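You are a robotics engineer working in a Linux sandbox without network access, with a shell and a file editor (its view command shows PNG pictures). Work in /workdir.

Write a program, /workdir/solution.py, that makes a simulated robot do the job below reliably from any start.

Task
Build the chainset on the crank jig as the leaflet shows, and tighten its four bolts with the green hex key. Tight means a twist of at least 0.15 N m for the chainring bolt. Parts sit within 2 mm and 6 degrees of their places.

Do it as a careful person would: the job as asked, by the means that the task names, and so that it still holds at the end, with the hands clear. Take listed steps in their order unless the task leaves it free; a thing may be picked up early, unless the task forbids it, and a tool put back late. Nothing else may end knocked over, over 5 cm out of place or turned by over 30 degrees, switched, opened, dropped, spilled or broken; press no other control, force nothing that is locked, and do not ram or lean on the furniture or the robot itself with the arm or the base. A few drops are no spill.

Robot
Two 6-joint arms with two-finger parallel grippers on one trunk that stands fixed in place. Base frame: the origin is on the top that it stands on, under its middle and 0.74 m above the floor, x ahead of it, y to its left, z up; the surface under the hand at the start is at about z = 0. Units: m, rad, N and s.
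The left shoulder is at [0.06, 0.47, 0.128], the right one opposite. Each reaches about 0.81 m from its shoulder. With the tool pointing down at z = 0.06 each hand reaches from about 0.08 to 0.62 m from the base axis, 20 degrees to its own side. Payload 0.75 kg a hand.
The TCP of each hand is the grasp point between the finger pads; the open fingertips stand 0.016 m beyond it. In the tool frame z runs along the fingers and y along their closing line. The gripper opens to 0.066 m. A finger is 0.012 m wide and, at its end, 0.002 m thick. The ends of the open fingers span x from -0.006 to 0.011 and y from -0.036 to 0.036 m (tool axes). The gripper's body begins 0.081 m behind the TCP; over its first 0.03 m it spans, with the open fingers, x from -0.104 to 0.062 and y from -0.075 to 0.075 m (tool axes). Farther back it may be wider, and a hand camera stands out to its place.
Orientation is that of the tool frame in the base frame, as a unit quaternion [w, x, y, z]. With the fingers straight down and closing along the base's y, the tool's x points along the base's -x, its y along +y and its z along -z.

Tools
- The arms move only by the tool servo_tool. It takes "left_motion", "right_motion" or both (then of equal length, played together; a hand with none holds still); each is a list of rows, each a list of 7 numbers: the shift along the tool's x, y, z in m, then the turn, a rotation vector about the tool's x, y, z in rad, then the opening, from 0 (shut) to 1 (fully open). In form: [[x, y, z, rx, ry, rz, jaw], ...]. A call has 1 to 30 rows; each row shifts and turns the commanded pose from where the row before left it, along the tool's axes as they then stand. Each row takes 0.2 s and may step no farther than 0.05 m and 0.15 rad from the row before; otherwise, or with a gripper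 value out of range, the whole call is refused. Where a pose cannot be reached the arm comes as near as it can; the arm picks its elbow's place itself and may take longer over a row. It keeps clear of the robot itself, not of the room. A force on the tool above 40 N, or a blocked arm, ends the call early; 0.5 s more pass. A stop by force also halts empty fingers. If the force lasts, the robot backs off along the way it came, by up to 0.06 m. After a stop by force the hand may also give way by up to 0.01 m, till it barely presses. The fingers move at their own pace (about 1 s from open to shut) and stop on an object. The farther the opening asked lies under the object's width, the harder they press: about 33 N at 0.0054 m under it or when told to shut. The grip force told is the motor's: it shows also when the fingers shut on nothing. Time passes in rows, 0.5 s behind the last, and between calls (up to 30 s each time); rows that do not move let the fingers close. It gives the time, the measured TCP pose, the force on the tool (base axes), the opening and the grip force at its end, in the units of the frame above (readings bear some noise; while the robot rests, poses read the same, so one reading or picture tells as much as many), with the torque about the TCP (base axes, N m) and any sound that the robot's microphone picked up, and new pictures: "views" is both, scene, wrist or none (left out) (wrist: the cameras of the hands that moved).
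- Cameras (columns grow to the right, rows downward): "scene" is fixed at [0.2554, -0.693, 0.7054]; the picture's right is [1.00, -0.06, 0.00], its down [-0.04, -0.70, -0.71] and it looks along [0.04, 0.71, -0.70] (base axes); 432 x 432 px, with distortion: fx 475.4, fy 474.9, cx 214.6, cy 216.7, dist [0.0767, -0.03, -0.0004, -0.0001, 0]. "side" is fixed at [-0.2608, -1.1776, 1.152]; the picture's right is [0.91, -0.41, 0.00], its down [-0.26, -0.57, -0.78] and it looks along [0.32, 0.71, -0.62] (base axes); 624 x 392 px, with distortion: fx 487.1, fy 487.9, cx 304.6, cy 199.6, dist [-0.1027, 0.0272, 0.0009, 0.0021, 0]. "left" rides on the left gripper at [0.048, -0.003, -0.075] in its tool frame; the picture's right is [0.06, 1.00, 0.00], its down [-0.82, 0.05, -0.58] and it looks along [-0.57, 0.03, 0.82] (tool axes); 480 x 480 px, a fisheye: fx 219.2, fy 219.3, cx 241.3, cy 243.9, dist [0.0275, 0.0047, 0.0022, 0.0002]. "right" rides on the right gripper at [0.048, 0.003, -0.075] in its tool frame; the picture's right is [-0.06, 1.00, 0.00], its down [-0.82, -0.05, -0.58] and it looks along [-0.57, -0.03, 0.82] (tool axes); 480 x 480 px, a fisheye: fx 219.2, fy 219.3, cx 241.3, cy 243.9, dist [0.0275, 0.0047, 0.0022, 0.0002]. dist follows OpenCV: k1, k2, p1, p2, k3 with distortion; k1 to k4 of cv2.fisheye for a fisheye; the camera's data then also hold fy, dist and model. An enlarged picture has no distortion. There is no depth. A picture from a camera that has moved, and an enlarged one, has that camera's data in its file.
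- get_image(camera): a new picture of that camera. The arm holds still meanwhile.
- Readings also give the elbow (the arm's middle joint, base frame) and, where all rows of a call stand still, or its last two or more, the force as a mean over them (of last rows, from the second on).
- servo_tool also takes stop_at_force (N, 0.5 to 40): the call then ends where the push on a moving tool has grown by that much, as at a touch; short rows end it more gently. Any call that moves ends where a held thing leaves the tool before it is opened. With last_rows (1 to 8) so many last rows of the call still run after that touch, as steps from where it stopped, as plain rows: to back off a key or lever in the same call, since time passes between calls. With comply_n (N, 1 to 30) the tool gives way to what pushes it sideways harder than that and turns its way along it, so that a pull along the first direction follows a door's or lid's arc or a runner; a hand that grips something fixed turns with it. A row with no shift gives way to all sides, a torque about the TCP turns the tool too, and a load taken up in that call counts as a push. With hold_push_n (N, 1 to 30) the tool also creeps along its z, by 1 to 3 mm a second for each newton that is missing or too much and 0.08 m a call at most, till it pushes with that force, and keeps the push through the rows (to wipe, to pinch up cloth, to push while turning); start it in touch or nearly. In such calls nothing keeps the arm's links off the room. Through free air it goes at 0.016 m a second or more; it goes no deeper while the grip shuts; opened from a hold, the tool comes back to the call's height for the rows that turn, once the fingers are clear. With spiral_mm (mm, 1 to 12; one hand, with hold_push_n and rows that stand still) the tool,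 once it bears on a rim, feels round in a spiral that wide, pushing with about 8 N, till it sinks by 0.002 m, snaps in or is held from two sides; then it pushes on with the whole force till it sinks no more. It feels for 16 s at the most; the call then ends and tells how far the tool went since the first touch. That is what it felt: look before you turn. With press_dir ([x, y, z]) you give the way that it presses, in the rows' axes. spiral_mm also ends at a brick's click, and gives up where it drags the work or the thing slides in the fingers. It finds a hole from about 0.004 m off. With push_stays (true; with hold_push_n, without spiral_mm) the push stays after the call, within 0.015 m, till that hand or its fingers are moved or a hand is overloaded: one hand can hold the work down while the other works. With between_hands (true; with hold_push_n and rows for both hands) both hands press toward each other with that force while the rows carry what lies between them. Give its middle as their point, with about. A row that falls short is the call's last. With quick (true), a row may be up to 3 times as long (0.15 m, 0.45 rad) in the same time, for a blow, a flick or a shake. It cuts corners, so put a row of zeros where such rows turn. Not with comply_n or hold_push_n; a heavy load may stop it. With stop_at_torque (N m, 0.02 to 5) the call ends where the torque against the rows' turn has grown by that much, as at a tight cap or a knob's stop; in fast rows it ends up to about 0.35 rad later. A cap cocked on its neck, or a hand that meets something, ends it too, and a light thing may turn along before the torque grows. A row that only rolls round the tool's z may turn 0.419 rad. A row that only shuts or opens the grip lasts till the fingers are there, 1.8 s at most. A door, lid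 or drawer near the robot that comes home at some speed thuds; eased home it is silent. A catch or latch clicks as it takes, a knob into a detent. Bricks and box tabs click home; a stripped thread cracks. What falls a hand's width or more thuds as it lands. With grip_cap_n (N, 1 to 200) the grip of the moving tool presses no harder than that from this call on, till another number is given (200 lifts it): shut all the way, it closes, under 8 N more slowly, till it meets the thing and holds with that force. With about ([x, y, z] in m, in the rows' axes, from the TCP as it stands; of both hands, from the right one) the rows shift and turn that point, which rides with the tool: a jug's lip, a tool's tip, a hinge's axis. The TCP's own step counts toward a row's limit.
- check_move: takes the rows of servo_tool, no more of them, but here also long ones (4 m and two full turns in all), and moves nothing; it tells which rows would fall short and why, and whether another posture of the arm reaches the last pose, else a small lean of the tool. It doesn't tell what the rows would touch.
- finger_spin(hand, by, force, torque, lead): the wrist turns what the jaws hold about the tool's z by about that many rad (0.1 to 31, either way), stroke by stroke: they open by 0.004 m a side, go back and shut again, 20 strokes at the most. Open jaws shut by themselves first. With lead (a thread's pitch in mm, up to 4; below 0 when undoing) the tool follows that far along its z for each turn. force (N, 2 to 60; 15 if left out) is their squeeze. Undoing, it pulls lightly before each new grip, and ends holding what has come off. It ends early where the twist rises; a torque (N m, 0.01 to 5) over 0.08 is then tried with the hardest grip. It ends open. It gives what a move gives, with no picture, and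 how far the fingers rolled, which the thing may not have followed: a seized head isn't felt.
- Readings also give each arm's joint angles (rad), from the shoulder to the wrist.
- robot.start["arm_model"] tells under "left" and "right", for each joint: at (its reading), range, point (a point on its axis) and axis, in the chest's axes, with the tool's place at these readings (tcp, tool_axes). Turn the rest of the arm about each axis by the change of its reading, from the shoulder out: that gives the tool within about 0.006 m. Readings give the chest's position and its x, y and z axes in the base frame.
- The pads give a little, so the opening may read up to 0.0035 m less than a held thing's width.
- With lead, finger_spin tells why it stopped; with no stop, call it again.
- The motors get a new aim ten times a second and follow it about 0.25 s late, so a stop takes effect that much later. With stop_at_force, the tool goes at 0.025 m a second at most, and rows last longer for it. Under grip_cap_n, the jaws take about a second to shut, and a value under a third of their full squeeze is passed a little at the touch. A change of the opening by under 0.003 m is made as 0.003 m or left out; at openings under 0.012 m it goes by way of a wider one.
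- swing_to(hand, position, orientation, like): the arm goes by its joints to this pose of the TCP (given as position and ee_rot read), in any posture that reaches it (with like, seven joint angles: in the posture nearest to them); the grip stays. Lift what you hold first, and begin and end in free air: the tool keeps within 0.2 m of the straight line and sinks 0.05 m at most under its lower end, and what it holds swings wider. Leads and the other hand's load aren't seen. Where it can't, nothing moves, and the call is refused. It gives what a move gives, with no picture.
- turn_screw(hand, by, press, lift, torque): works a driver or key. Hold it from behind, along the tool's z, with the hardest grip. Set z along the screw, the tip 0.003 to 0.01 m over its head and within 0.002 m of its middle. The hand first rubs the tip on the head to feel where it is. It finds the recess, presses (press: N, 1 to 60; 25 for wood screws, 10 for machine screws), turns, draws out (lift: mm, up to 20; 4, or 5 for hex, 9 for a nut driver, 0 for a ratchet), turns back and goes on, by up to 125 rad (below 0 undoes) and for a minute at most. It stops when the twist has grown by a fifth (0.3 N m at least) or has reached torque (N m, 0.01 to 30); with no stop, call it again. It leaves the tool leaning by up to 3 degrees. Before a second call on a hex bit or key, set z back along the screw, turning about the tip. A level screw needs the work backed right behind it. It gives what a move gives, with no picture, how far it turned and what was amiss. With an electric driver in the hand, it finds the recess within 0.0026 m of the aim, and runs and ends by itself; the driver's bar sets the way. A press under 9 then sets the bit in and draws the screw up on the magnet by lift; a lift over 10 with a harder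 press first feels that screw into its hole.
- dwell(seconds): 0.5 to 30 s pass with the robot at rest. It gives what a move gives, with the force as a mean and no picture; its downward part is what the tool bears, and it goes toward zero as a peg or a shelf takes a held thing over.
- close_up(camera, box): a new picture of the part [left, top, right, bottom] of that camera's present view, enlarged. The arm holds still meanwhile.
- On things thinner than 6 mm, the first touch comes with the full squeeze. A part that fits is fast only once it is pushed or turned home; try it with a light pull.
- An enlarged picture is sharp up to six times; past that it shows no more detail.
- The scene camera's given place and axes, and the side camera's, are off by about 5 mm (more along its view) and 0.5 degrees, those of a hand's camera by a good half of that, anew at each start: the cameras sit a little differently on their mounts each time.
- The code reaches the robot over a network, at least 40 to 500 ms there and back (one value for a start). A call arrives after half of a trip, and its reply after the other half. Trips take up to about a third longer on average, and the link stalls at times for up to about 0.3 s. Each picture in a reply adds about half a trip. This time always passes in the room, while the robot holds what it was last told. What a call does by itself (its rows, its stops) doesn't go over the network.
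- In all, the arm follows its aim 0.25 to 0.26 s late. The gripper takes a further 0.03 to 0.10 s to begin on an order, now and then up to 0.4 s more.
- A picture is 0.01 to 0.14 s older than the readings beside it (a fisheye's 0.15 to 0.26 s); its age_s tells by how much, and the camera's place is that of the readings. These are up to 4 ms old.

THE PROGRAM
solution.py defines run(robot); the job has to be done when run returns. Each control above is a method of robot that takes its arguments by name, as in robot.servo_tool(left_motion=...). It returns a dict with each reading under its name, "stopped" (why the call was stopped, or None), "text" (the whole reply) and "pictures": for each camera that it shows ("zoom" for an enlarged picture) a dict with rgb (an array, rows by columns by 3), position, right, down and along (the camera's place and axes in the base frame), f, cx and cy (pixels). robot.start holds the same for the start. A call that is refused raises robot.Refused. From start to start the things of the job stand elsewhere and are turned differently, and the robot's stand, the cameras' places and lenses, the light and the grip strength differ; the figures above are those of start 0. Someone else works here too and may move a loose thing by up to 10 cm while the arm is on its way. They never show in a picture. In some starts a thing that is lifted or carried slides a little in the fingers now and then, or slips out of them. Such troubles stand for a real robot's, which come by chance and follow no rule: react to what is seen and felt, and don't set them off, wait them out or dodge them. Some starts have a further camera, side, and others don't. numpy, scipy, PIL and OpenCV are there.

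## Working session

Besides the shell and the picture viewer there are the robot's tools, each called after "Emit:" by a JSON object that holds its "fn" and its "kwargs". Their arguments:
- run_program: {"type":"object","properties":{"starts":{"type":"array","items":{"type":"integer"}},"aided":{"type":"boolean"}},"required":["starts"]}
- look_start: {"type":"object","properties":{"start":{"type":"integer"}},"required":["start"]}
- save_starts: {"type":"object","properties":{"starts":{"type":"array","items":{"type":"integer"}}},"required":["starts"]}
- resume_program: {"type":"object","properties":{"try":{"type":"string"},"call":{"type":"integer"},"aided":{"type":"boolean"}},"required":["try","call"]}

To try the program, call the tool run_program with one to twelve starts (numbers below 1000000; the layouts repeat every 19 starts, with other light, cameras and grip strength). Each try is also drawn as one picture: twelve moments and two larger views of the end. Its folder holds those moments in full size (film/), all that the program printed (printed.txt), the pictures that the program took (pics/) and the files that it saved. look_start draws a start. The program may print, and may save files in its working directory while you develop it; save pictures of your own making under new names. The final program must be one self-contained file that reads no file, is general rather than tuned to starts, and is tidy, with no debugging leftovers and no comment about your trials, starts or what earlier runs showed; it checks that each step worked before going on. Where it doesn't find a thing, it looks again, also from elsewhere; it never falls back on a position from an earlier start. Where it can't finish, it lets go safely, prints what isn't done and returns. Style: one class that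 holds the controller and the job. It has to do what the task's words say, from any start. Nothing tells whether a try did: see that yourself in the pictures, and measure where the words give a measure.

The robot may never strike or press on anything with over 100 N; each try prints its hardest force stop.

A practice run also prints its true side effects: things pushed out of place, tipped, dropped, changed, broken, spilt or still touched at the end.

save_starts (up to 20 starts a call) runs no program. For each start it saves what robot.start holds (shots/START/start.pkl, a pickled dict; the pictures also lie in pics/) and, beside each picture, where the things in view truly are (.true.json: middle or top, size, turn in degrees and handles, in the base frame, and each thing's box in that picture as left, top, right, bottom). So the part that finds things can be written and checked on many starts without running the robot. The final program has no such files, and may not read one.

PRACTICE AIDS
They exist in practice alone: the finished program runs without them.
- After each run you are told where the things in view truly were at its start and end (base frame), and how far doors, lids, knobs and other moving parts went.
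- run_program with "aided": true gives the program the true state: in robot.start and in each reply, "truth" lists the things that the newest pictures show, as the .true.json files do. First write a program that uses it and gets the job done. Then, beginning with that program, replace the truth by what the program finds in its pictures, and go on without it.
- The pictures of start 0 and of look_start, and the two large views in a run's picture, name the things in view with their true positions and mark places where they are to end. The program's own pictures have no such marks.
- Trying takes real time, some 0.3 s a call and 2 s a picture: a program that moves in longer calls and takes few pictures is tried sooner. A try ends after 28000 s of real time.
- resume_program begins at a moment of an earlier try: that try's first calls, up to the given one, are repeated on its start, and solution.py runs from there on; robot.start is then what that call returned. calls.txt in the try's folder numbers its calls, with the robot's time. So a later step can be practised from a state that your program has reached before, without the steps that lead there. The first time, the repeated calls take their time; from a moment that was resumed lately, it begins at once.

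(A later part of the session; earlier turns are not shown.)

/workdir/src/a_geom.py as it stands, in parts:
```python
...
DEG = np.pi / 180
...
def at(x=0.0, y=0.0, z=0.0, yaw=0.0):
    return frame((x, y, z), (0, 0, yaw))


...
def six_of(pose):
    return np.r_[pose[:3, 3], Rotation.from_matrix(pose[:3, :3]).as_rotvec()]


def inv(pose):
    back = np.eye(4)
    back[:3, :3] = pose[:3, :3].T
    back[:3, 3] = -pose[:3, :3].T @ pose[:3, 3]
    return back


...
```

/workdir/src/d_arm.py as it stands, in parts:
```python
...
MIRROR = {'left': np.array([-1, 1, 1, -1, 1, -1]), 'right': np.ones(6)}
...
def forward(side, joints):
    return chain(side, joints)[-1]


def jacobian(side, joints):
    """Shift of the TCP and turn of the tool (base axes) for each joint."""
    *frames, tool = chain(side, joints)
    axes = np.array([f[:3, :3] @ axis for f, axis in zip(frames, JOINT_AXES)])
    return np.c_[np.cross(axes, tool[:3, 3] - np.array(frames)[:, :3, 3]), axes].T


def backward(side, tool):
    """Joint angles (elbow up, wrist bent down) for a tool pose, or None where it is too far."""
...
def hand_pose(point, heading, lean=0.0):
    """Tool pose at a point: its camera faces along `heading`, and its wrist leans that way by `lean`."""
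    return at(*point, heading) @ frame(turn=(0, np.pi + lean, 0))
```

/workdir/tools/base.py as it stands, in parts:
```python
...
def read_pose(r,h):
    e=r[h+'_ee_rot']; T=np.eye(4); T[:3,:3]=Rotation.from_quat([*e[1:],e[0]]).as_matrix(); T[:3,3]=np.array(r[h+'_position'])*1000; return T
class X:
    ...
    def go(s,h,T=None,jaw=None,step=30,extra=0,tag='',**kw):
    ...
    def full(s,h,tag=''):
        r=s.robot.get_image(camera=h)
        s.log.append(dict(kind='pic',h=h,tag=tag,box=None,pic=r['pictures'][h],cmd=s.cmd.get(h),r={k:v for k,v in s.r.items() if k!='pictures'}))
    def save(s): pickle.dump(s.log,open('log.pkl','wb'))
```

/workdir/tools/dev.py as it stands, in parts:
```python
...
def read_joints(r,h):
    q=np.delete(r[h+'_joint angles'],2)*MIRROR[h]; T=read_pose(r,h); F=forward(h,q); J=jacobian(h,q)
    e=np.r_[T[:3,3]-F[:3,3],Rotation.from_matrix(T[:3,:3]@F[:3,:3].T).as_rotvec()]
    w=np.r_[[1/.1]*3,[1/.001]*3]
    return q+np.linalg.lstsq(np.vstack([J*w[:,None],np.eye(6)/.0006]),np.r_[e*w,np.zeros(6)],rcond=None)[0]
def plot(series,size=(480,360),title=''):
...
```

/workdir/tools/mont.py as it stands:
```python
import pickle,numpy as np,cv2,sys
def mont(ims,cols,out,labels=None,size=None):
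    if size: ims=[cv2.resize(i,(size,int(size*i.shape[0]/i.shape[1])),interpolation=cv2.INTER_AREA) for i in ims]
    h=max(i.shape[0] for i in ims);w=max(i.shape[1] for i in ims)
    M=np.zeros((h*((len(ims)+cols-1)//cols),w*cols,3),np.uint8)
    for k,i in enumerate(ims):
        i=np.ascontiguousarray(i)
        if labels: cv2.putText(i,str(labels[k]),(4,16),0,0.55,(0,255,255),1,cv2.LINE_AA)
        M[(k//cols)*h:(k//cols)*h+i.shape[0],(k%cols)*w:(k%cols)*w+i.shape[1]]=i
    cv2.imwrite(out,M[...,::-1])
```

View /workdir/pics/m.png

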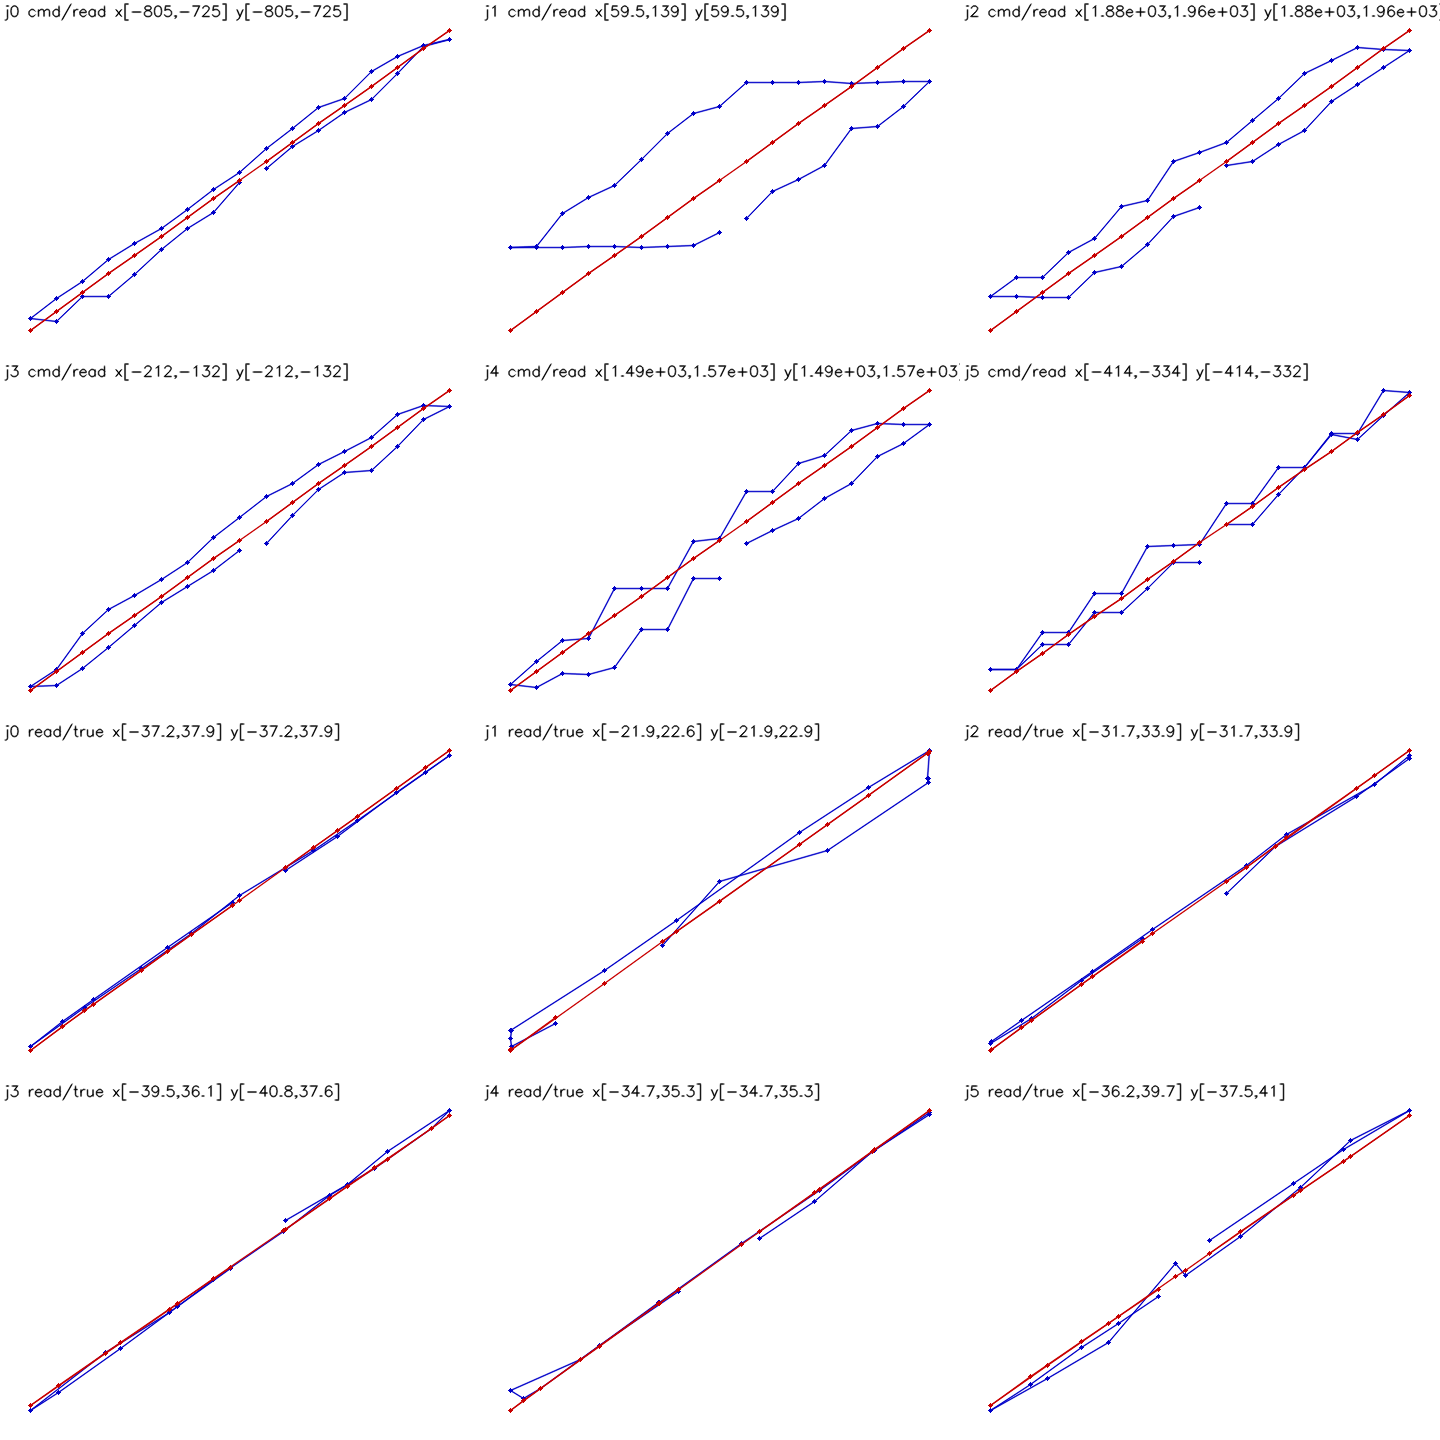

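```bash
cd /workdir
python3 - <<'E'
exec(open('/workdir/tools/dev.py').read())
L=pickle.load(open('/workdir/runs/005_start0/log.pkl','rb'))
np.set_printoptions(precision=1)
for j in (1,5):
    M=[l for l in L if l['tag']==f'hy{j}' and l['kind']=='move']
    c0=backward('left',M[-1]['cmd'])
    for l in M[:22]:
        c=backward('left',l['cmd']); q=read_joints(l['r'],'left')
        print(j,'%.0f'%((c-c0)[j]*1e3),(q-c0)*1e3,l['r']['left_position'],l['r']['clock'])
print(M[3]['r']['text'])
E
ls -la --time-style=full-iso runs/005_start0 | head; tail -3 runs/005_start0/calls.txt
```

```text
1 5 [  2.6 -10.4   6.6  -0.8  -7.6   6.4] [0.2402, 0.2504, 0.1111] 42.2
1 10 [ 2.2 -3.   6.9 -0.6 -8.3  6.4] [0.24, 0.2504, 0.1088] 43.2
1 15 [ 2.5  0.1  6.8 -0.7 -6.4  5.4] [0.2398, 0.2507, 0.1081] 44.2
1 20 [ 2.8  3.8  6.8 -0.6 -6.1  5.6] [0.2398, 0.2509, 0.1071] 45.2
1 25 [ 2.4 13.7  4.8 -0.8 -6.2  3.8] [0.24, 0.2505, 0.1047] 46.2
1 30 [ 2.3 14.2  4.7 -0.7 -5.9  3.7] [0.24, 0.2505, 0.1046] 47.2
1 35 [ 2.3 19.6  5.  -0.8 -6.3  3.4] [0.2398, 0.2506, 0.103] 48.2
1 40 [ 2.  26.2  4.3 -1.  -5.9  3.5] [0.2397, 0.2505, 0.1014] 49.1
1 35 [ 2.  26.2  4.3 -1.  -5.9  3.5] [0.2397, 0.2505, 0.1014] 50.2
1 30 [ 1.9 25.9  4.4 -1.1 -5.7  3.4] [0.2396, 0.2505, 0.1015] 51.1
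1 25 [ 2.  25.9  4.5 -0.9 -5.6  3.5] [0.2396, 0.2506, 0.1015] 52.2
1 20 [ 2.  26.2  4.  -0.9 -4.5  3.5] [0.2396, 0.2506, 0.1015] 53.1
1 15 [ 2.1 25.9  4.4 -1.1 -3.   3.5] [0.2393, 0.2509, 0.1017] 54.2
1 10 [ 1.9 26.   3.9 -0.8 -2.5  3.3] [0.2393, 0.2509, 0.1018] 55.1
1 5 [ 1.6 26.   3.8  0.6 -2.5  1.8] [0.2394, 0.251, 0.1018] 56.2
1 0 [ 1.9 19.7  4.   0.8 -2.4  1.5] [0.2396, 0.251, 0.1035] 57.1
1 -5 [ 1.9 17.9  4.3  0.7 -2.7  1.6] [0.2396, 0.251, 0.1039] 58.2
1 -10 [ 1.6 12.3  3.6  0.9 -2.2  1.3] [0.2398, 0.2508, 0.1057] 59.1
1 -15 [ 1.6  5.4  4.1  1.1 -2.3  1.6] [0.2398, 0.2509, 0.1075] 60.2
1 -20 [ 2.1 -1.4  3.9 -0.5 -3.   1.6] [0.24, 0.2505, 0.1094] 61.1
1 -25 [ 2.3 -4.6  4.1 -0.6 -3.2  1.6] [0.2401, 0.2505, 0.1102] 62.2
1 -30 [ 1.5 -8.9  4.   1.1 -2.8  1.1] [0.24, 0.2506, 0.1115] 63.1
5 5 [ 1.6 -7.5 -1.9 -0.9 -5.2  5.2] [0.2414, 0.2488, 0.1122] 170.0
5 10 [ 1.6 -7.5 -1.9 -0.9 -5.2  5.2] [0.2414, 0.2488, 0.1122] 171.0
5 15 [ 1.6 -8.3 -1.5 -0.8 -5.6 13.2] [0.2414, 0.2488, 0.1122] 172.0
5 20 [ 1.5 -7.1 -2.3 -0.4 -4.  20.5] [0.2414, 0.2489, 0.1122] 172.9
5 25 [ 1.8 -7.1 -2.3 -1.  -3.9 29.6] [0.2414, 0.2489, 0.1122] 174.0
5 30 [ 1.5 -7.2 -2.2 -0.9 -3.8 28. ] [0.2413, 0.2489, 0.1122] 174.9
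5 35 [ 1.6 -7.4 -2.1 -0.7 -3.6 34.7] [0.2413, 0.249, 0.1123] 176.0
5 40 [ 1.5 -7.5 -2.  -0.8 -3.6 40.8] [0.2412, 0.249, 0.1123] 176.9
5 35 [ 1.6 -7.5 -2.  -0.9 -3.6 41.6] [0.2412, 0.249, 0.1123] 178.0
5 30 [ 1.  -7.3 -2.1 -0.7 -3.4 29.8] [0.2411, 0.2489, 0.1123] 178.9
5 25 [ 1.  -7.3 -2.1 -0.7 -3.4 29.8] [0.2411, 0.2489, 0.1123] 180.0
5 20 [ 1.  -7.3 -2.1  0.4 -3.3 20.4] [0.2412, 0.249, 0.1123] 180.9
5 15 [ 1.  -7.3 -2.1  0.4 -3.3 20.4] [0.2412, 0.249, 0.1123] 182.0
5 10 [ 0.9 -7.3 -2.   1.3 -3.5 10.7] [0.2413, 0.2492, 0.1122] 182.9
5 5 [ 0.9 -7.3 -2.   1.3 -3.5 10.7] [0.2413, 0.2492, 0.1122] 184.0
5 0 [ 0.1 -7.5 -2.   2.4 -3.7 -0.4] [0.2412, 0.2491, 0.1122] 184.9
5 -5 [-0.6 -7.5 -2.   2.9 -3.8 -0.6] [0.2412, 0.2491, 0.1122] 186.0
5 -10 [ 3.1 -7.4 -2.  -2.7 -3.4 -0.9] [0.2413, 0.249, 0.1124] 187.1
5 -15 [  2.   -7.6  -2.    1.   -3.6 -13.8] [0.2415, 0.2493, 0.1123] 188.2
5 -20 [  1.9  -7.5  -2.2   0.9  -3.7 -13.8] [0.2415, 0.2492, 0.1123] 189.1
5 -25 [  1.   -7.5  -2.2   1.2  -3.7 -24.4] [0.2414, 0.2491, 0.1123] 190.2
5 -30 [  1.   -7.5  -2.2   1.2  -3.7 -24.4] [0.2414, 0.2491, 0.1123] 191.1
clock: 172.9
left_position: [0.2414, 0.2489, 0.1122]
left_ee_rot: [-0.207, 0.179, 0.961, 0.032]
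left_contact_force: [-1.0, 2.6, 1.0]
left_moment: [-0.11, -0.13, 0.03]
left_opening: 0.066
left_grip_force: 0.0
left_joint angles: [0.764, 0.093, 0.0, 1.916, 0.173, 1.524, 0.353]
left_elbow: [0.1232, 0.41, 0.421]
right_position: [0.1994, -0.3503, 0.2488]
right_ee_rot: [0.0, 0.0, 1.0, 0.002]
right_contact_force: [0.7, 2.0, 1.3]
right_moment: [-0.03, 0.05, -0.03]
right_opening: 0.066
right_grip_force: 0.0
right_joint angles: [0.705, -0.579, 0.0, 2.026, 0.003, 1.691, 0.705]
right_elbow: [-0.0271, -0.5441, 0.4119]
left joints allow a turn about the tool's z of: [3.316, -2.618]
chest position: [0.0001, -0.0, 0.128]
chest axes: [[1.0, 0.0, 0.0], [0.0, 1.0, 0.0], [0.0, 0.0, 1.0]]
total 113416
drwxr-xr-x 4 agent agent      4096 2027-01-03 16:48:56.012949633 +0000 .
drwxr-xr-x 6 agent agent      4096 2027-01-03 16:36:07.712984137 +0000 ..
-rw-r--r-- 1 agent agent     10832 1970-01-01 00:00:00.000000000 +0000 calls.txt
drwxr-xr-x 2 agent agent      4096 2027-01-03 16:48:55.980949635 +0000 film
-rw-r--r-- 1 agent agent    972537 1970-01-01 00:00:00.000000000 +0000 film.png
-rw-r--r-- 1 agent agent 115096574 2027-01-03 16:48:37.484950465 +0000 log.pkl
drwxr-xr-x 2 agent agent     12288 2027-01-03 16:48:37.249369471 +0000 pics
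-rw-r--r-- 1 agent agent       174 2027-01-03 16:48:01.932952062 +0000 printed.txt
-rw-r--r-- 1 agent agent     22157 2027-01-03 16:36:07.715702053 +0000 solution.py
494 583.7 s servo_tool
495 583.7 s close_up
496 583.8 s close_up
```

```bash
cd /workdir && cat >> tools/base.py <<'E'
def read_joints(r,h):
    q=np.delete(r[h+'_joint angles'],2)*MIRROR[h]; T=read_pose(r,h); F=forward(h,q); J=jacobian(h,q)
    e=np.r_[T[:3,3]-F[:3,3],Rotation.from_matrix(T[:3,:3]@F[:3,:3].T).as_rotvec()]
    w=np.r_[[1/.1]*3,[1/.001]*3]
    return q+np.linalg.lstsq(np.vstack([J*w[:,None],np.eye(6)/.0006]),np.r_[e*w,np.zeros(6)],rcond=None)[0]
E
cat > exp.py <<'E'
import time
def run(robot):
    x=X(robot); rng=np.random.default_rng(1); t0=time.time()
    np.set_printoptions(precision=1,suppress=True,linewidth=200)
    x.go('right',hand_pose([200,-350,250],0))
    band=np.array([3.5,17,7,4.5,7,3])*1e-3
    for h,T in (('left',hand_pose([280,60,110],-1.0)),('right',hand_pose([280,60,110],1.2,-25*DEG))):
        x.go(h,T,extra=3); q0=backward(h,T)
        # A: random joint steps of several sizes
        for n in range(50):
            q=q0+rng.normal(size=6)*band*rng.choice([1,2,4])
            x.go(h,forward(h,q),tag='A',extra=1)
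        # B: the same approach, repeated
        s=np.sign(np.linalg.solve(jacobian(h,q0),[0,0,-1,0,0,0])+1e-9)
        for n in range(8):
            d=rng.normal(size=6)*.003
            x.go(h,forward(h,q0+d-s*(band+.008)),tag='B0')
            x.go(h,forward(h,q0+d+s*band),tag='B',extra=1)
            print('B',(read_joints(x.r,h)-q0-d)*1e3,read_pose(x.r,h)[:3,3]-forward(h,q0+d)[:3,3])
        # C: fading dither
        for n in range(8):
            G=T@at(*rng.uniform(-3,3,3)); qg=backward(h,G); prev=x.cmd[h]; rows=[]
            for k,a in enumerate(np.r_[np.repeat(np.linspace(1.7,.7,10),2),0]):
                Ti=forward(h,qg+s*band*a*(-1)**(k//2)); d=six_of(inv(prev)@Ti); prev=Ti
                rows.append([*map(float,d[:3]/1000),*map(float,d[3:]),1])
            x.r=robot.servo_tool(**{h+'_motion':rows}); x.cmd[h]=prev
            print('C',(read_joints(x.r,h)-qg)*1e3,read_pose(x.r,h)[:3,3]-G[:3,3])
        x.go(h,hand_pose([200,330*(1 if h=='left' else -1),200],0))
    print(time.time()-t0)
    x.save()
E
cat src/a_geom.py src/c_vision.py src/d_arm.py tools/base.py exp.py > solution.py
```

```text
(no output)
```

Emit:
{"fn": "run_program", "kwargs": {"starts": [2,3]}}

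```text
start 2: the program ran to its end; ended at 260 s after 153 calls; force stops 0; side effects: none; picture: runs/006_start2/film.png
truly, at the start (base frame, m): crank arm middle [0.414, -0.035, 0.037], turned -96.0 degrees; chain guard middle [0.409, 0.228, 0.028], turned -96.0 degrees; big chainring middle [0.367, -0.261, 0.026], turned -96.0 degrees; small chainring middle [0.24, 0.204, 0.026], turned -96.0 degrees; chainring spacer middle [0.234, -0.217, 0.023], turned -96.0 degrees; chainring spacer middle [0.23, -0.253, 0.023], turned -96.0 degrees; chainring spacer middle [0.227, -0.289, 0.023], turned -96.0 degrees; chainring spacer middle [0.223, -0.325, 0.023], turned -96.0 degrees; chainring bolt middle [0.107, -0.266, 0.006], turned 172.0 degrees; chainring bolt middle [0.338, -0.146, 0.018], turned 64.0 degrees; chainring bolt middle [0.164, -0.349, 0.018], turned 155.0 degrees; chainring bolt middle [0.122, -0.158, 0.006], turned -151.0 degrees; chainset board middle [0.314, -0.029, 0.024], turned -96.0 degrees; crank jig middle [0.236, -0.062, 0.032], turned -96.0 degrees; hex key middle [0.271, -0.372, 0.064], turned -6.0 degrees; chainset leaflet middle [0.593, -0.056, 0.133], turned -96.0 degrees
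truly, at the end (base frame, m): crank arm middle [0.414, -0.035, 0.037], turned -96.0 degrees; chain guard middle [0.409, 0.228, 0.028], turned -96.0 degrees; big chainring middle [0.367, -0.261, 0.026], turned -96.0 degrees; small chainring middle [0.24, 0.204, 0.026], turned -96.0 degrees; chainring spacer middle [0.234, -0.217, 0.023], turned -96.0 degrees; chainring spacer middle [0.23, -0.253, 0.023], turned -96.0 degrees; chainring spacer middle [0.227, -0.289, 0.023], turned -96.0 degrees; chainring spacer middle [0.223, -0.325, 0.023], turned -96.0 degrees; chainring bolt middle [0.107, -0.266, 0.006], turned 172.0 degrees; chainring bolt middle [0.338, -0.146, 0.018], turned 64.0 degrees; chainring bolt middle [0.164, -0.349, 0.018], turned 155.0 degrees; chainring bolt middle [0.122, -0.158, 0.006], turned -151.0 degrees; hex key middle [0.271, -0.372, 0.064], turned -6.0 degrees; crank jig middle [0.236, -0.062, 0.032], turned -96.0 degrees; chainset board middle [0.314, -0.029, 0.024], turned -96.0 degrees
B [-0.1 -0.1  6.8 -0.5 -9.6 -2.3] [-0.1 -0.1 -1.9]
B [-0.   2.8  1.3  1.2 -2.7  1.2] [ 0.2  0.1 -1.7]
B [-1.4  6.8  1.3  3.4 -6.8  2.1] [ 0.4 -0.8 -3.6]
B [ 1.4  4.7 -0.9  4.6 -3.9  0.5] [ 1.8 -0.  -1.9]
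B [  2.6   5.2   7.1  -0.5 -10.8   0.8] [ 1.1  0.4 -4.6]
B [ 2.9  5.8  1.9  0.8 -4.5 -0.6] [ 1.5  0.4 -3.4]
B [-1.1  2.8  3.6  5.  -7.  -2.8] [ 0.6 -0.1 -2.4]
B [-1.  -0.3  3.9  2.3 -5.2 -2.5] [-0.1 -0.  -1. ]
C [ 0.  12.9  4.9 -2.  -2.4  0.2] [-0.9  0.8 -7.3]
C [-0.2  4.1  3.3 -0.   0.5  4.1] [-0.6  0.9 -2.9]
C [-1.2  3.2 10.  -2.2 -1.9  0.1] [-2.   1.6 -4.4]
C [ 0.2  4.1  7.2  3.1 -5.6 -2.5] [ 0.1  1.2 -4. ]
C [-1.4  6.9  0.5  0.1 -2.2 -0. ] [-0.5 -0.4 -3.4]
C [-0.7  5.8  0.6 -2.  -2.8  3.6] [-0.5 -0.6 -2.9]
C [-0.6  3.9  5.3  0.5 -9.5 -2.6] [ 0.  -0.4 -3.4]
C [-1.   3.7  7.3  0.2 -1.7  2.7] [-1.3  1.3 -3.8]
B [ 0.5 11.6 -5.  -6.9  3.9  3.1] [ 0.9  0.  -5.1]
B [ 1.3  6.8  9.4 -7.2 -5.7  2.1] [-0.2 -1.5 -6.9]
B [-0.7  9.  -6.  -8.1  5.4  3.3] [ 1.7 -0.2 -3.4]
B [ 0.1 11.7 -4.4 -4.3 -1.7  1.4] [ 1.   0.8 -4.9]
B [-0.3  9.5 -3.  -2.7  2.1 -1. ] [ 0.6  0.  -4.5]
B [ 1.2  8.7  0.1 -4.5 -0.5  2.2] [ 0. -0. -5.]
B [ 1.6  7.4  1.6 -5.8 -1.5  2.8] [-0.2 -0.3 -4.8]
B [ 5.4  7.3  2.6 -9.2 -3.8  7.8] [-1.6  0.6 -4.8]
C [ 0.2 13.8 -6.4 -8.1  9.7  2. ] [ 0.9 -0.9 -6.3]
C [  0.9  10.2   0.5 -12.5   3.6   3.7] [ 0.9 -1.5 -6.4]
C [ 1.4 13.5  2.1 -9.4  4.   2. ] [ 0.  -1.6 -8.9]
C [  2.7  13.4  -3.8 -10.8  10.3   6. ] [-0.3 -1.2 -7.2]
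C [-2.4 10.4  6.5 -4.6  1.5 -0.4] [ 1.1 -2.8 -8.5]
C [ 1.  17.  -6.2 -9.1  3.5  5.1] [ 1.   0.2 -7.7]
C [-0.6  8.9 -3.7 -5.5  6.9  0.2] [ 0.9 -0.9 -4.4]
C [ 1.4 13.7  6.6 -7.4  0.2  0.6] [ -0.4  -1.9 -10.3]
309.1019992828369

start 3: the program ran to its end; ended at 250 s after 153 calls; force stops 0; side effects: none; picture: runs/006_start3/film.png
truly, at the start (base frame, m): crank arm middle [0.377, 0.013, 0.037], turned -83.0 degrees; chain guard middle [0.316, 0.269, 0.028], turned -83.0 degrees; big chainring middle [0.379, -0.217, 0.026], turned -83.0 degrees; small chainring middle [0.156, 0.209, 0.026], turned -83.0 degrees; chainring spacer middle [0.24, -0.204, 0.023], turned -83.0 degrees; chainring spacer middle [0.244, -0.239, 0.023], turned -83.0 degrees; chainring spacer middle [0.248, -0.275, 0.023], turned -83.0 degrees; chainring spacer middle [0.252, -0.311, 0.023], turned -83.0 degrees; chainring bolt middle [0.392, -0.329, 0.018], turned 52.0 degrees; chainring bolt middle [0.14, -0.081, 0.018], turned 15.0 degrees; chainring bolt middle [0.211, -0.228, 0.018], turned 75.0 degrees; chainring bolt middle [0.206, -0.358, 0.018], turned 132.0 degrees; chainset board middle [0.278, -0.003, 0.024], turned -83.0 degrees; hex key middle [0.309, -0.346, 0.064], turned 7.0 degrees; chainset leaflet middle [0.56, -0.005, 0.133], turned -84.0 degrees; crank jig middle [0.208, -0.051, 0.032], turned -83.0 degrees
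truly, at the end (base frame, m): crank arm middle [0.377, 0.013, 0.037], turned -83.0 degrees; chain guard middle [0.316, 0.269, 0.028], turned -83.0 degrees; big chainring middle [0.379, -0.217, 0.026], turned -83.0 degrees; small chainring middle [0.156, 0.209, 0.026], turned -83.0 degrees; chainring spacer middle [0.24, -0.204, 0.023], turned -83.0 degrees; chainring spacer middle [0.244, -0.239, 0.023], turned -83.0 degrees; chainring spacer middle [0.248, -0.275, 0.023], turned -83.0 degrees; chainring spacer middle [0.252, -0.311, 0.023], turned -83.0 degrees; chainring bolt middle [0.392, -0.329, 0.018], turned 52.0 degrees; chainring bolt middle [0.14, -0.081, 0.018], turned 15.0 degrees; chainring bolt middle [0.211, -0.228, 0.018], turned 75.0 degrees; chainring bolt middle [0.206, -0.358, 0.018], turned 132.0 degrees; hex key middle [0.309, -0.346, 0.064], turned 7.0 degrees; crank jig middle [0.208, -0.051, 0.032], turned -83.0 degrees; chainset board middle [0.278, -0.003, 0.024], turned -83.0 degrees
8.6] [-1.6  1.6 -3.9]
C [-4.4  2.6 -2.8  3.   4.1 -4.3] [-1.3 -0.5 -0.4]
C [-3.1  3.3  4.3  4.9 -0.1 -7.2] [-1.1  0.9 -2.8]
C [ 1.6  3.7  6.2  3.1  1.1 -2.6] [ 0.3  2.4 -3.5]
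C [-2.  10.5 -3.   4.8  4.4 -6. ] [-0.1  0.2 -4.1]
C [ -2.5   2.9 -11.1   2.4   4.5  -4.9] [ 0.4 -2.1  1.9]
C [-4.   0.8 10.2  2.3 -6.7 -2.9] [-1.9  0.6 -3.4]
C [-0.3  2.5 12.5  1.5 -3.9 -0.6] [-1.2  2.4 -4.8]
stops so far: 1
stopped in row 13 (left hand): the arm was blocked (upper arm on something outside); the commanded pose is now the measured one
stops so far: 1
stops so far: 1
stops so far: 1
stops so far: 1
stops so far: 1
stops so far: 1
stops so far: 1
stops so far: 1
stops so far: 1
stops so far: 1
stops so far: 1
stops so far: 1
stops so far: 1
stops so far: 1
stops so far: 1
stops so far: 1
stops so far: 1
stops so far: 1
stops so far: 1
stops so far: 1
stops so far: 1
stops so far: 1
stops so far: 1
stops so far: 1
stops so far: 1
stops so far: 1
stops so far: 1
stops so far: 1
stops so far: 1
stops so far: 1
stops so far: 1
stops so far: 1
stops so far: 1
stops so far: 1
stops so far: 1
stops so far: 1
stops so far: 1
stops so far: 1
stops so far: 1
stops so far: 1
stops so far: 1
stops so far: 1
stops so far: 1
stops so far: 1
stops so far: 1
stops so far: 1
stops so far: 1
stops so far: 1
stops so far: 1
stops so far: 1
stops so far: 1
stops so far: 1
stops so far: 1
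B [ 2.4 21.9 -7.7 -6.5  2.4  5.2] [ 0.1  1.1 -9.9]
stops so far: 1
stops so far: 1
B [  3.3  24.  -10.   -2.6   3.4   1.6] [ -0.9   1.7 -10.3]
stops so far: 1
stops so far: 1
B [ 3.7 22.3 -5.9 -8.1  3.9  5.1] [ -0.6   0.6 -10.9]
stops so far: 1
stops so far: 1
B [ 0.  18.8 -8.7 -1.1  3.9  0.2] [ 0.6  1.  -7.9]
stops so far: 1
stops so far: 1
B [ 1.2 16.9 -6.  -2.9  6.1  1.9] [-0.2  0.2 -8. ]
stops so far: 1
stops so far: 1
B [ 0.6 21.4 -9.6 -0.9  4.1  2.5] [ 0.2  1.1 -9. ]
stops so far: 1
stops so far: 1
B [-3.  20.4 -6.7 -1.   1.9 -2.3] [ 2.1  0.1 -9.4]
stops so far: 1
stops so far: 1
B [ -3.4  26.2 -12.9   1.6   5.2  -1.4] [  2.2   0.9 -10.7]
C [ 0.6 29.3 -8.  -6.1  7.8  0.2] [  0.5  -0.4 -14.5]
C [-0.2 20.9 -6.2 -4.   4.5  3.4] [  0.8  -0.1 -10.1]
C [-2.5 22.8 -2.2 -6.   8.5  0.9] [  1.5  -2.4 -13. ]
C [ 0.1 24.3 -0.9 -0.3  3.4 -0.8] [ -0.4  -0.9 -13.9]
C [-0.6 16.8 -3.2 -3.3  4.7 -2. ] [ 0.7 -0.6 -8.8]
C [ -0.1  24.4 -11.4  -2.4  10.9  -1.6] [  0.5   0.1 -10.6]
C [-3.8 25.7 -3.  -3.8  5.3 -4.3] [  2.2  -1.8 -14.2]
C [-0.5 22.3 -5.6 -7.3 13.1  2.3] [  0.8  -1.8 -11.7]
stops so far: 1
293.29045963287354
```

```bash
ls /workdir/runs
```

```text
002_start1
003_start0
004_start0
005_start0
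006_start2
006_start3
```

```bash
cd /workdir && python3 - <<'E'
exec(open('/workdir/tools/dev.py').read())
L=pickle.load(open('/workdir/runs/006_start3/log.pkl','rb'))
for i,l in enumerate(L):
    if l['r']['stopped']: print(i,l['r']['text'])
ims=[cv2.imread(f'shots/{s}/pics/000_side.png')[...,::-1] for s in range(19)]
ims=[np.clip(i.astype(float)*110/np.percentile(i,70),0,255).astype(np.uint8) for i in ims]
mont(ims[:16],4,'pics/m.png',list(range(19)),size=500)
E
rm runs/006*/film/*
```

```text
68 clock: 122.6
left_position: [0.2144, 0.298, 0.1972]
left_ee_rot: [-0.006, 0.048, 0.999, 0.008]
left_contact_force: [-1.9, 1.6, -1.3]
left_moment: [0.04, 0.09, -0.02]
left_opening: 0.066
left_grip_force: 0.1
left_joint angles: [0.843, -0.405, 0.0, 2.077, -0.003, 1.489, 0.745]
left_elbow: [0.018, 0.5169, 0.4271]
right_position: [0.2007, -0.35, 0.25]
right_ee_rot: [0.0, 0.001, 1.0, 0.001]
right_contact_force: [1.1, 0.6, 1.2]
right_moment: [-0.06, 0.02, 0.0]
right_opening: 0.066
right_grip_force: 0.0
right_joint angles: [0.705, -0.574, 0.0, 2.019, 0.002, 1.696, 0.705]
right_elbow: [-0.026, -0.5431, 0.4119]
left joints allow a turn about the tool's z of: [3.665, -2.269]
the left upper arm leant on something, up to 42 N
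chest position: [0.0001, 0.0001, 0.1279]
chest axes: [[1.0, 0.0, 0.0], [0.0, 1.0, 0.0], [0.0, 0.0, 1.0]]
hardest press of base, trunk or arm so far: 37 N
stops so far: 1
stopped in row 13 (left hand): the arm was blocked (upper arm on something outside); the commanded pose is now the measured one
```

View /workdir/pics/m.png

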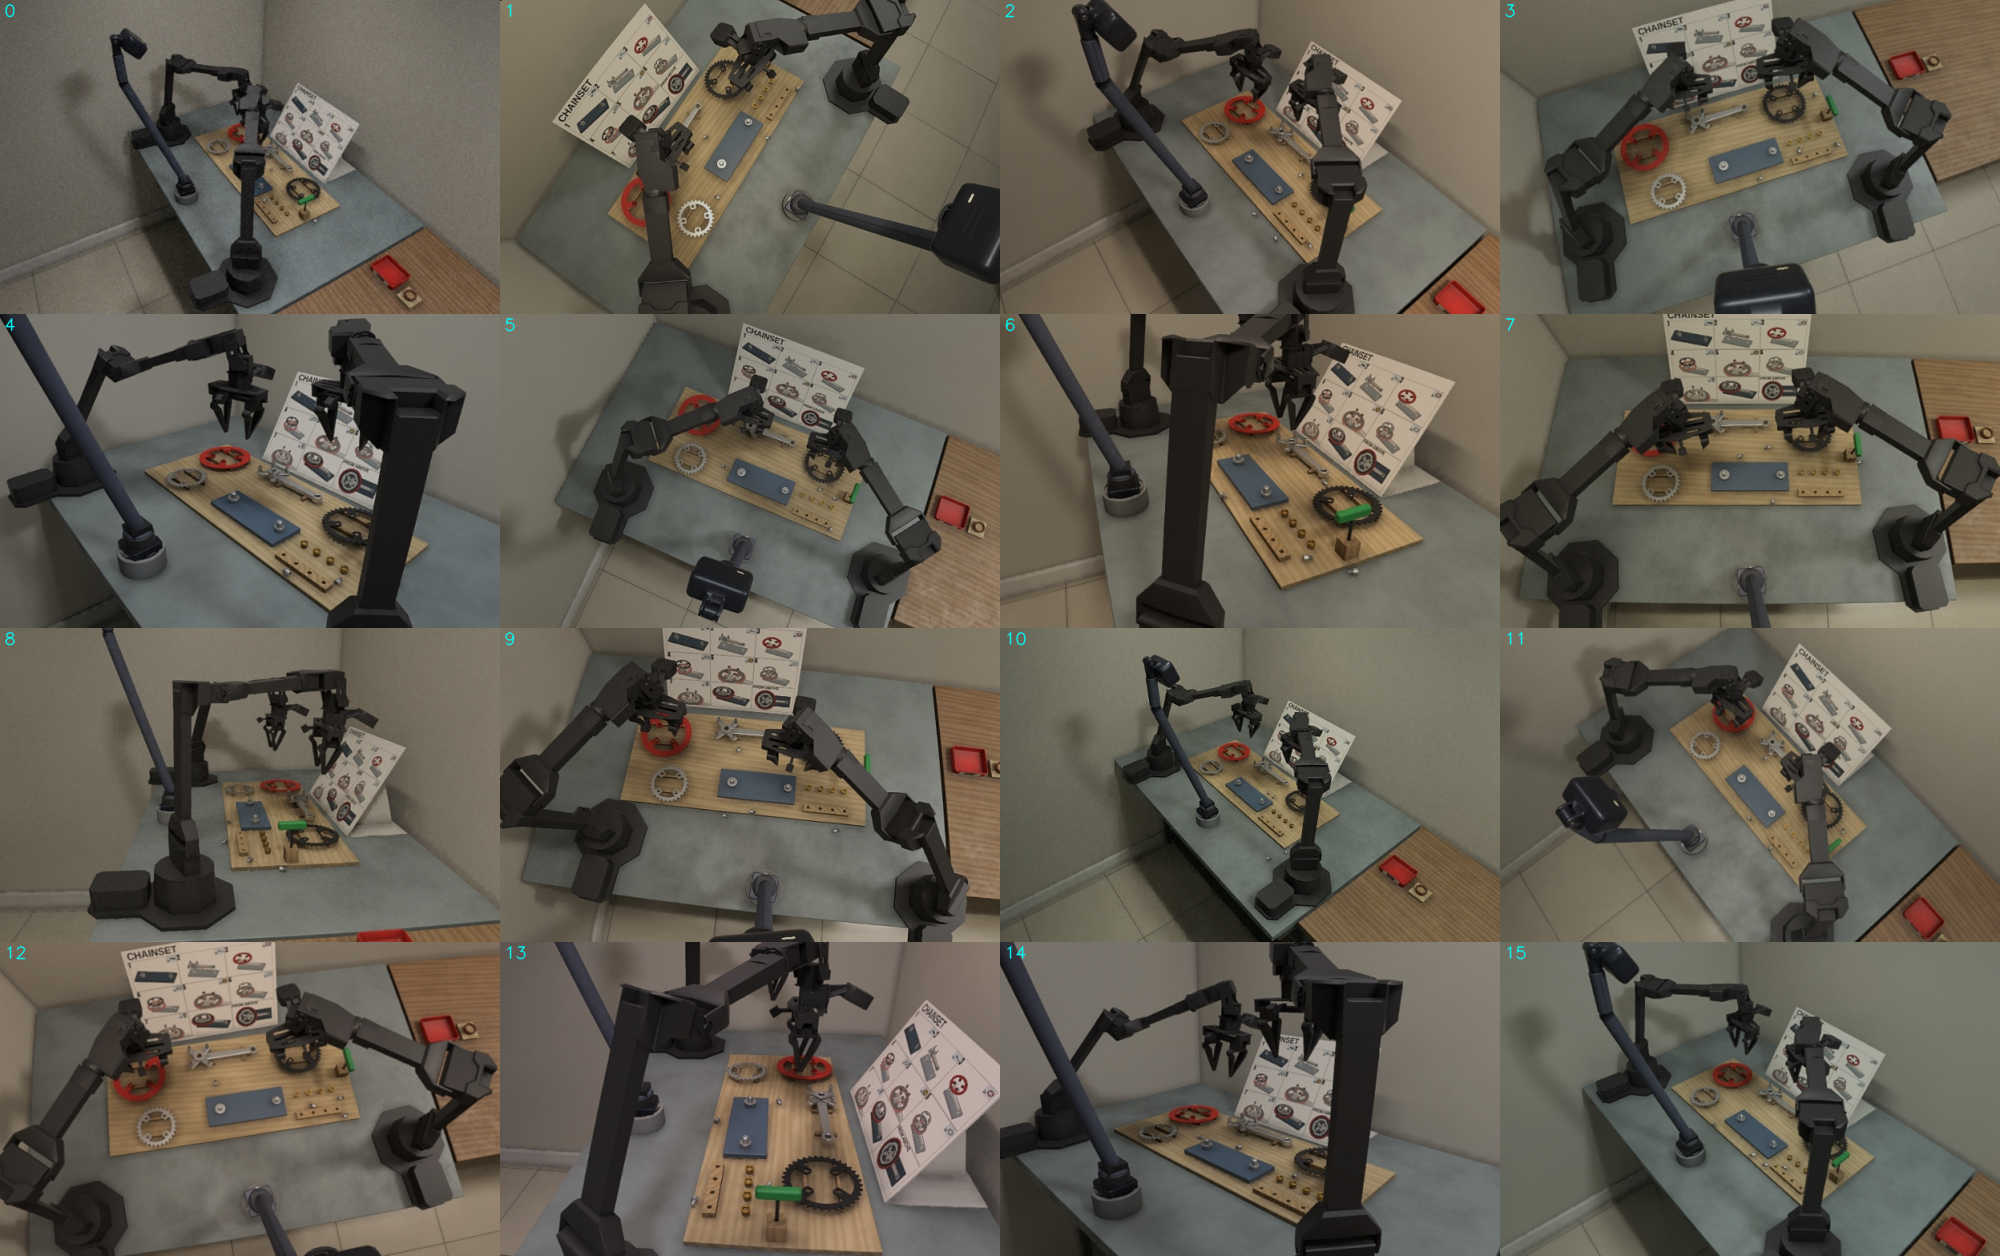

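```bash
cd /workdir
python3 - <<'E'
exec(open('/workdir/tools/dev.py').read())
ims=[]
for s in (2,3):
  L=pickle.load(open(f'/workdir/runs/006_start{s}/log.pkl','rb'))
  for h in ('left','right'):
    M=[l for l in L if l['tag']=='A' and l['h']==h]
    c=np.array([backward(h,l['cmd']) for l in M]); q=np.array([read_joints(l['r'],h) for l in M])
    d=(c[1:]-q[:-1])*1e3; e=(q[1:]-c[1:])*1e3; mv=np.diff(q,axis=0)*1e3
    res=np.full(d.shape,np.nan)
    out=''
    for j in range(6):
        lo,hi=[e[mv[:,j]*sg>4,j] for sg in(1,-1)]
        out+=f' j{j} {lo.mean():.1f}/{hi.mean():.1f} ({lo.std():.1f},{hi.std():.1f})'
        for sg in(1,-1): k=mv[:,j]*sg>2; res[k,j]=e[k,j]-e[k,j].mean()
        if s==2:
            o=np.argsort(d[:,j]); ims.append(plot([(d[o,j],e[o,j])],title=f'{h} j{j} demand/err',size=(400,260)))
    print(s,h,out)
    C=np.ma.corrcoef(np.ma.masked_invalid(res).T); print('corr 0-3 %.2f 0-5 %.2f 3-5 %.2f 1-2 %.2f 2-4 %.2f 1-4 %.2f'%(C[0,3],C[0,5],C[3,5],C[1,2],C[2,4],C[1,4]))
mont(ims,3,'pics/m.png')
E
```

```text
2 left  j0 -3.3/1.5 (1.6,1.7) j1 -13.6/24.8 (3.7,2.7) j2 -5.0/9.1 (6.4,6.1) j3 -1.0/3.0 (3.4,1.8) j4 -2.1/2.1 (1.9,3.8) j5 -0.8/2.0 (3.1,2.3)
corr 0-3 -0.41 0-5 0.39 3-5 0.03 1-2 -1.12 2-4 -0.56 1-4 0.55
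2 right  j0 -1.3/4.0 (1.3,1.4) j1 -8.5/35.6 (2.6,3.5) j2 -7.3/3.5 (6.2,5.8) j3 -11.0/-9.1 (2.6,2.0) j4 2.1/7.9 (3.9,4.2) j5 3.0/4.1 (3.6,4.1)
corr 0-3 -0.21 0-5 0.75 3-5 -0.45 1-2 -0.82 2-4 -0.79 1-4 0.45
3 left  j0 -2.3/0.8 (2.1,2.3) j1 -15.2/24.2 (2.3,1.9) j2 0.7/10.3 (6.8,5.5) j3 2.5/7.3 (2.5,1.9) j4 -2.0/3.2 (4.2,4.3) j5 -5.8/0.1 (3.4,3.6)
corr 0-3 -0.41 0-5 0.76 3-5 -0.18 1-2 -1.27 2-4 -0.78 1-4 0.56
3 right  j0 -3.9/2.3 (3.2,2.9) j1 2.5/43.9 (3.9,4.5) j2 -16.4/0.1 (8.5,7.8) j3 -3.9/-3.2 (3.1,3.2) j4 6.4/12.9 (3.6,6.6) j5 -0.9/0.3 (4.3,5.3)
corr 0-3 -0.72 0-5 0.76 3-5 -0.63 1-2 -0.89 2-4 -0.80 1-4 0.55
```

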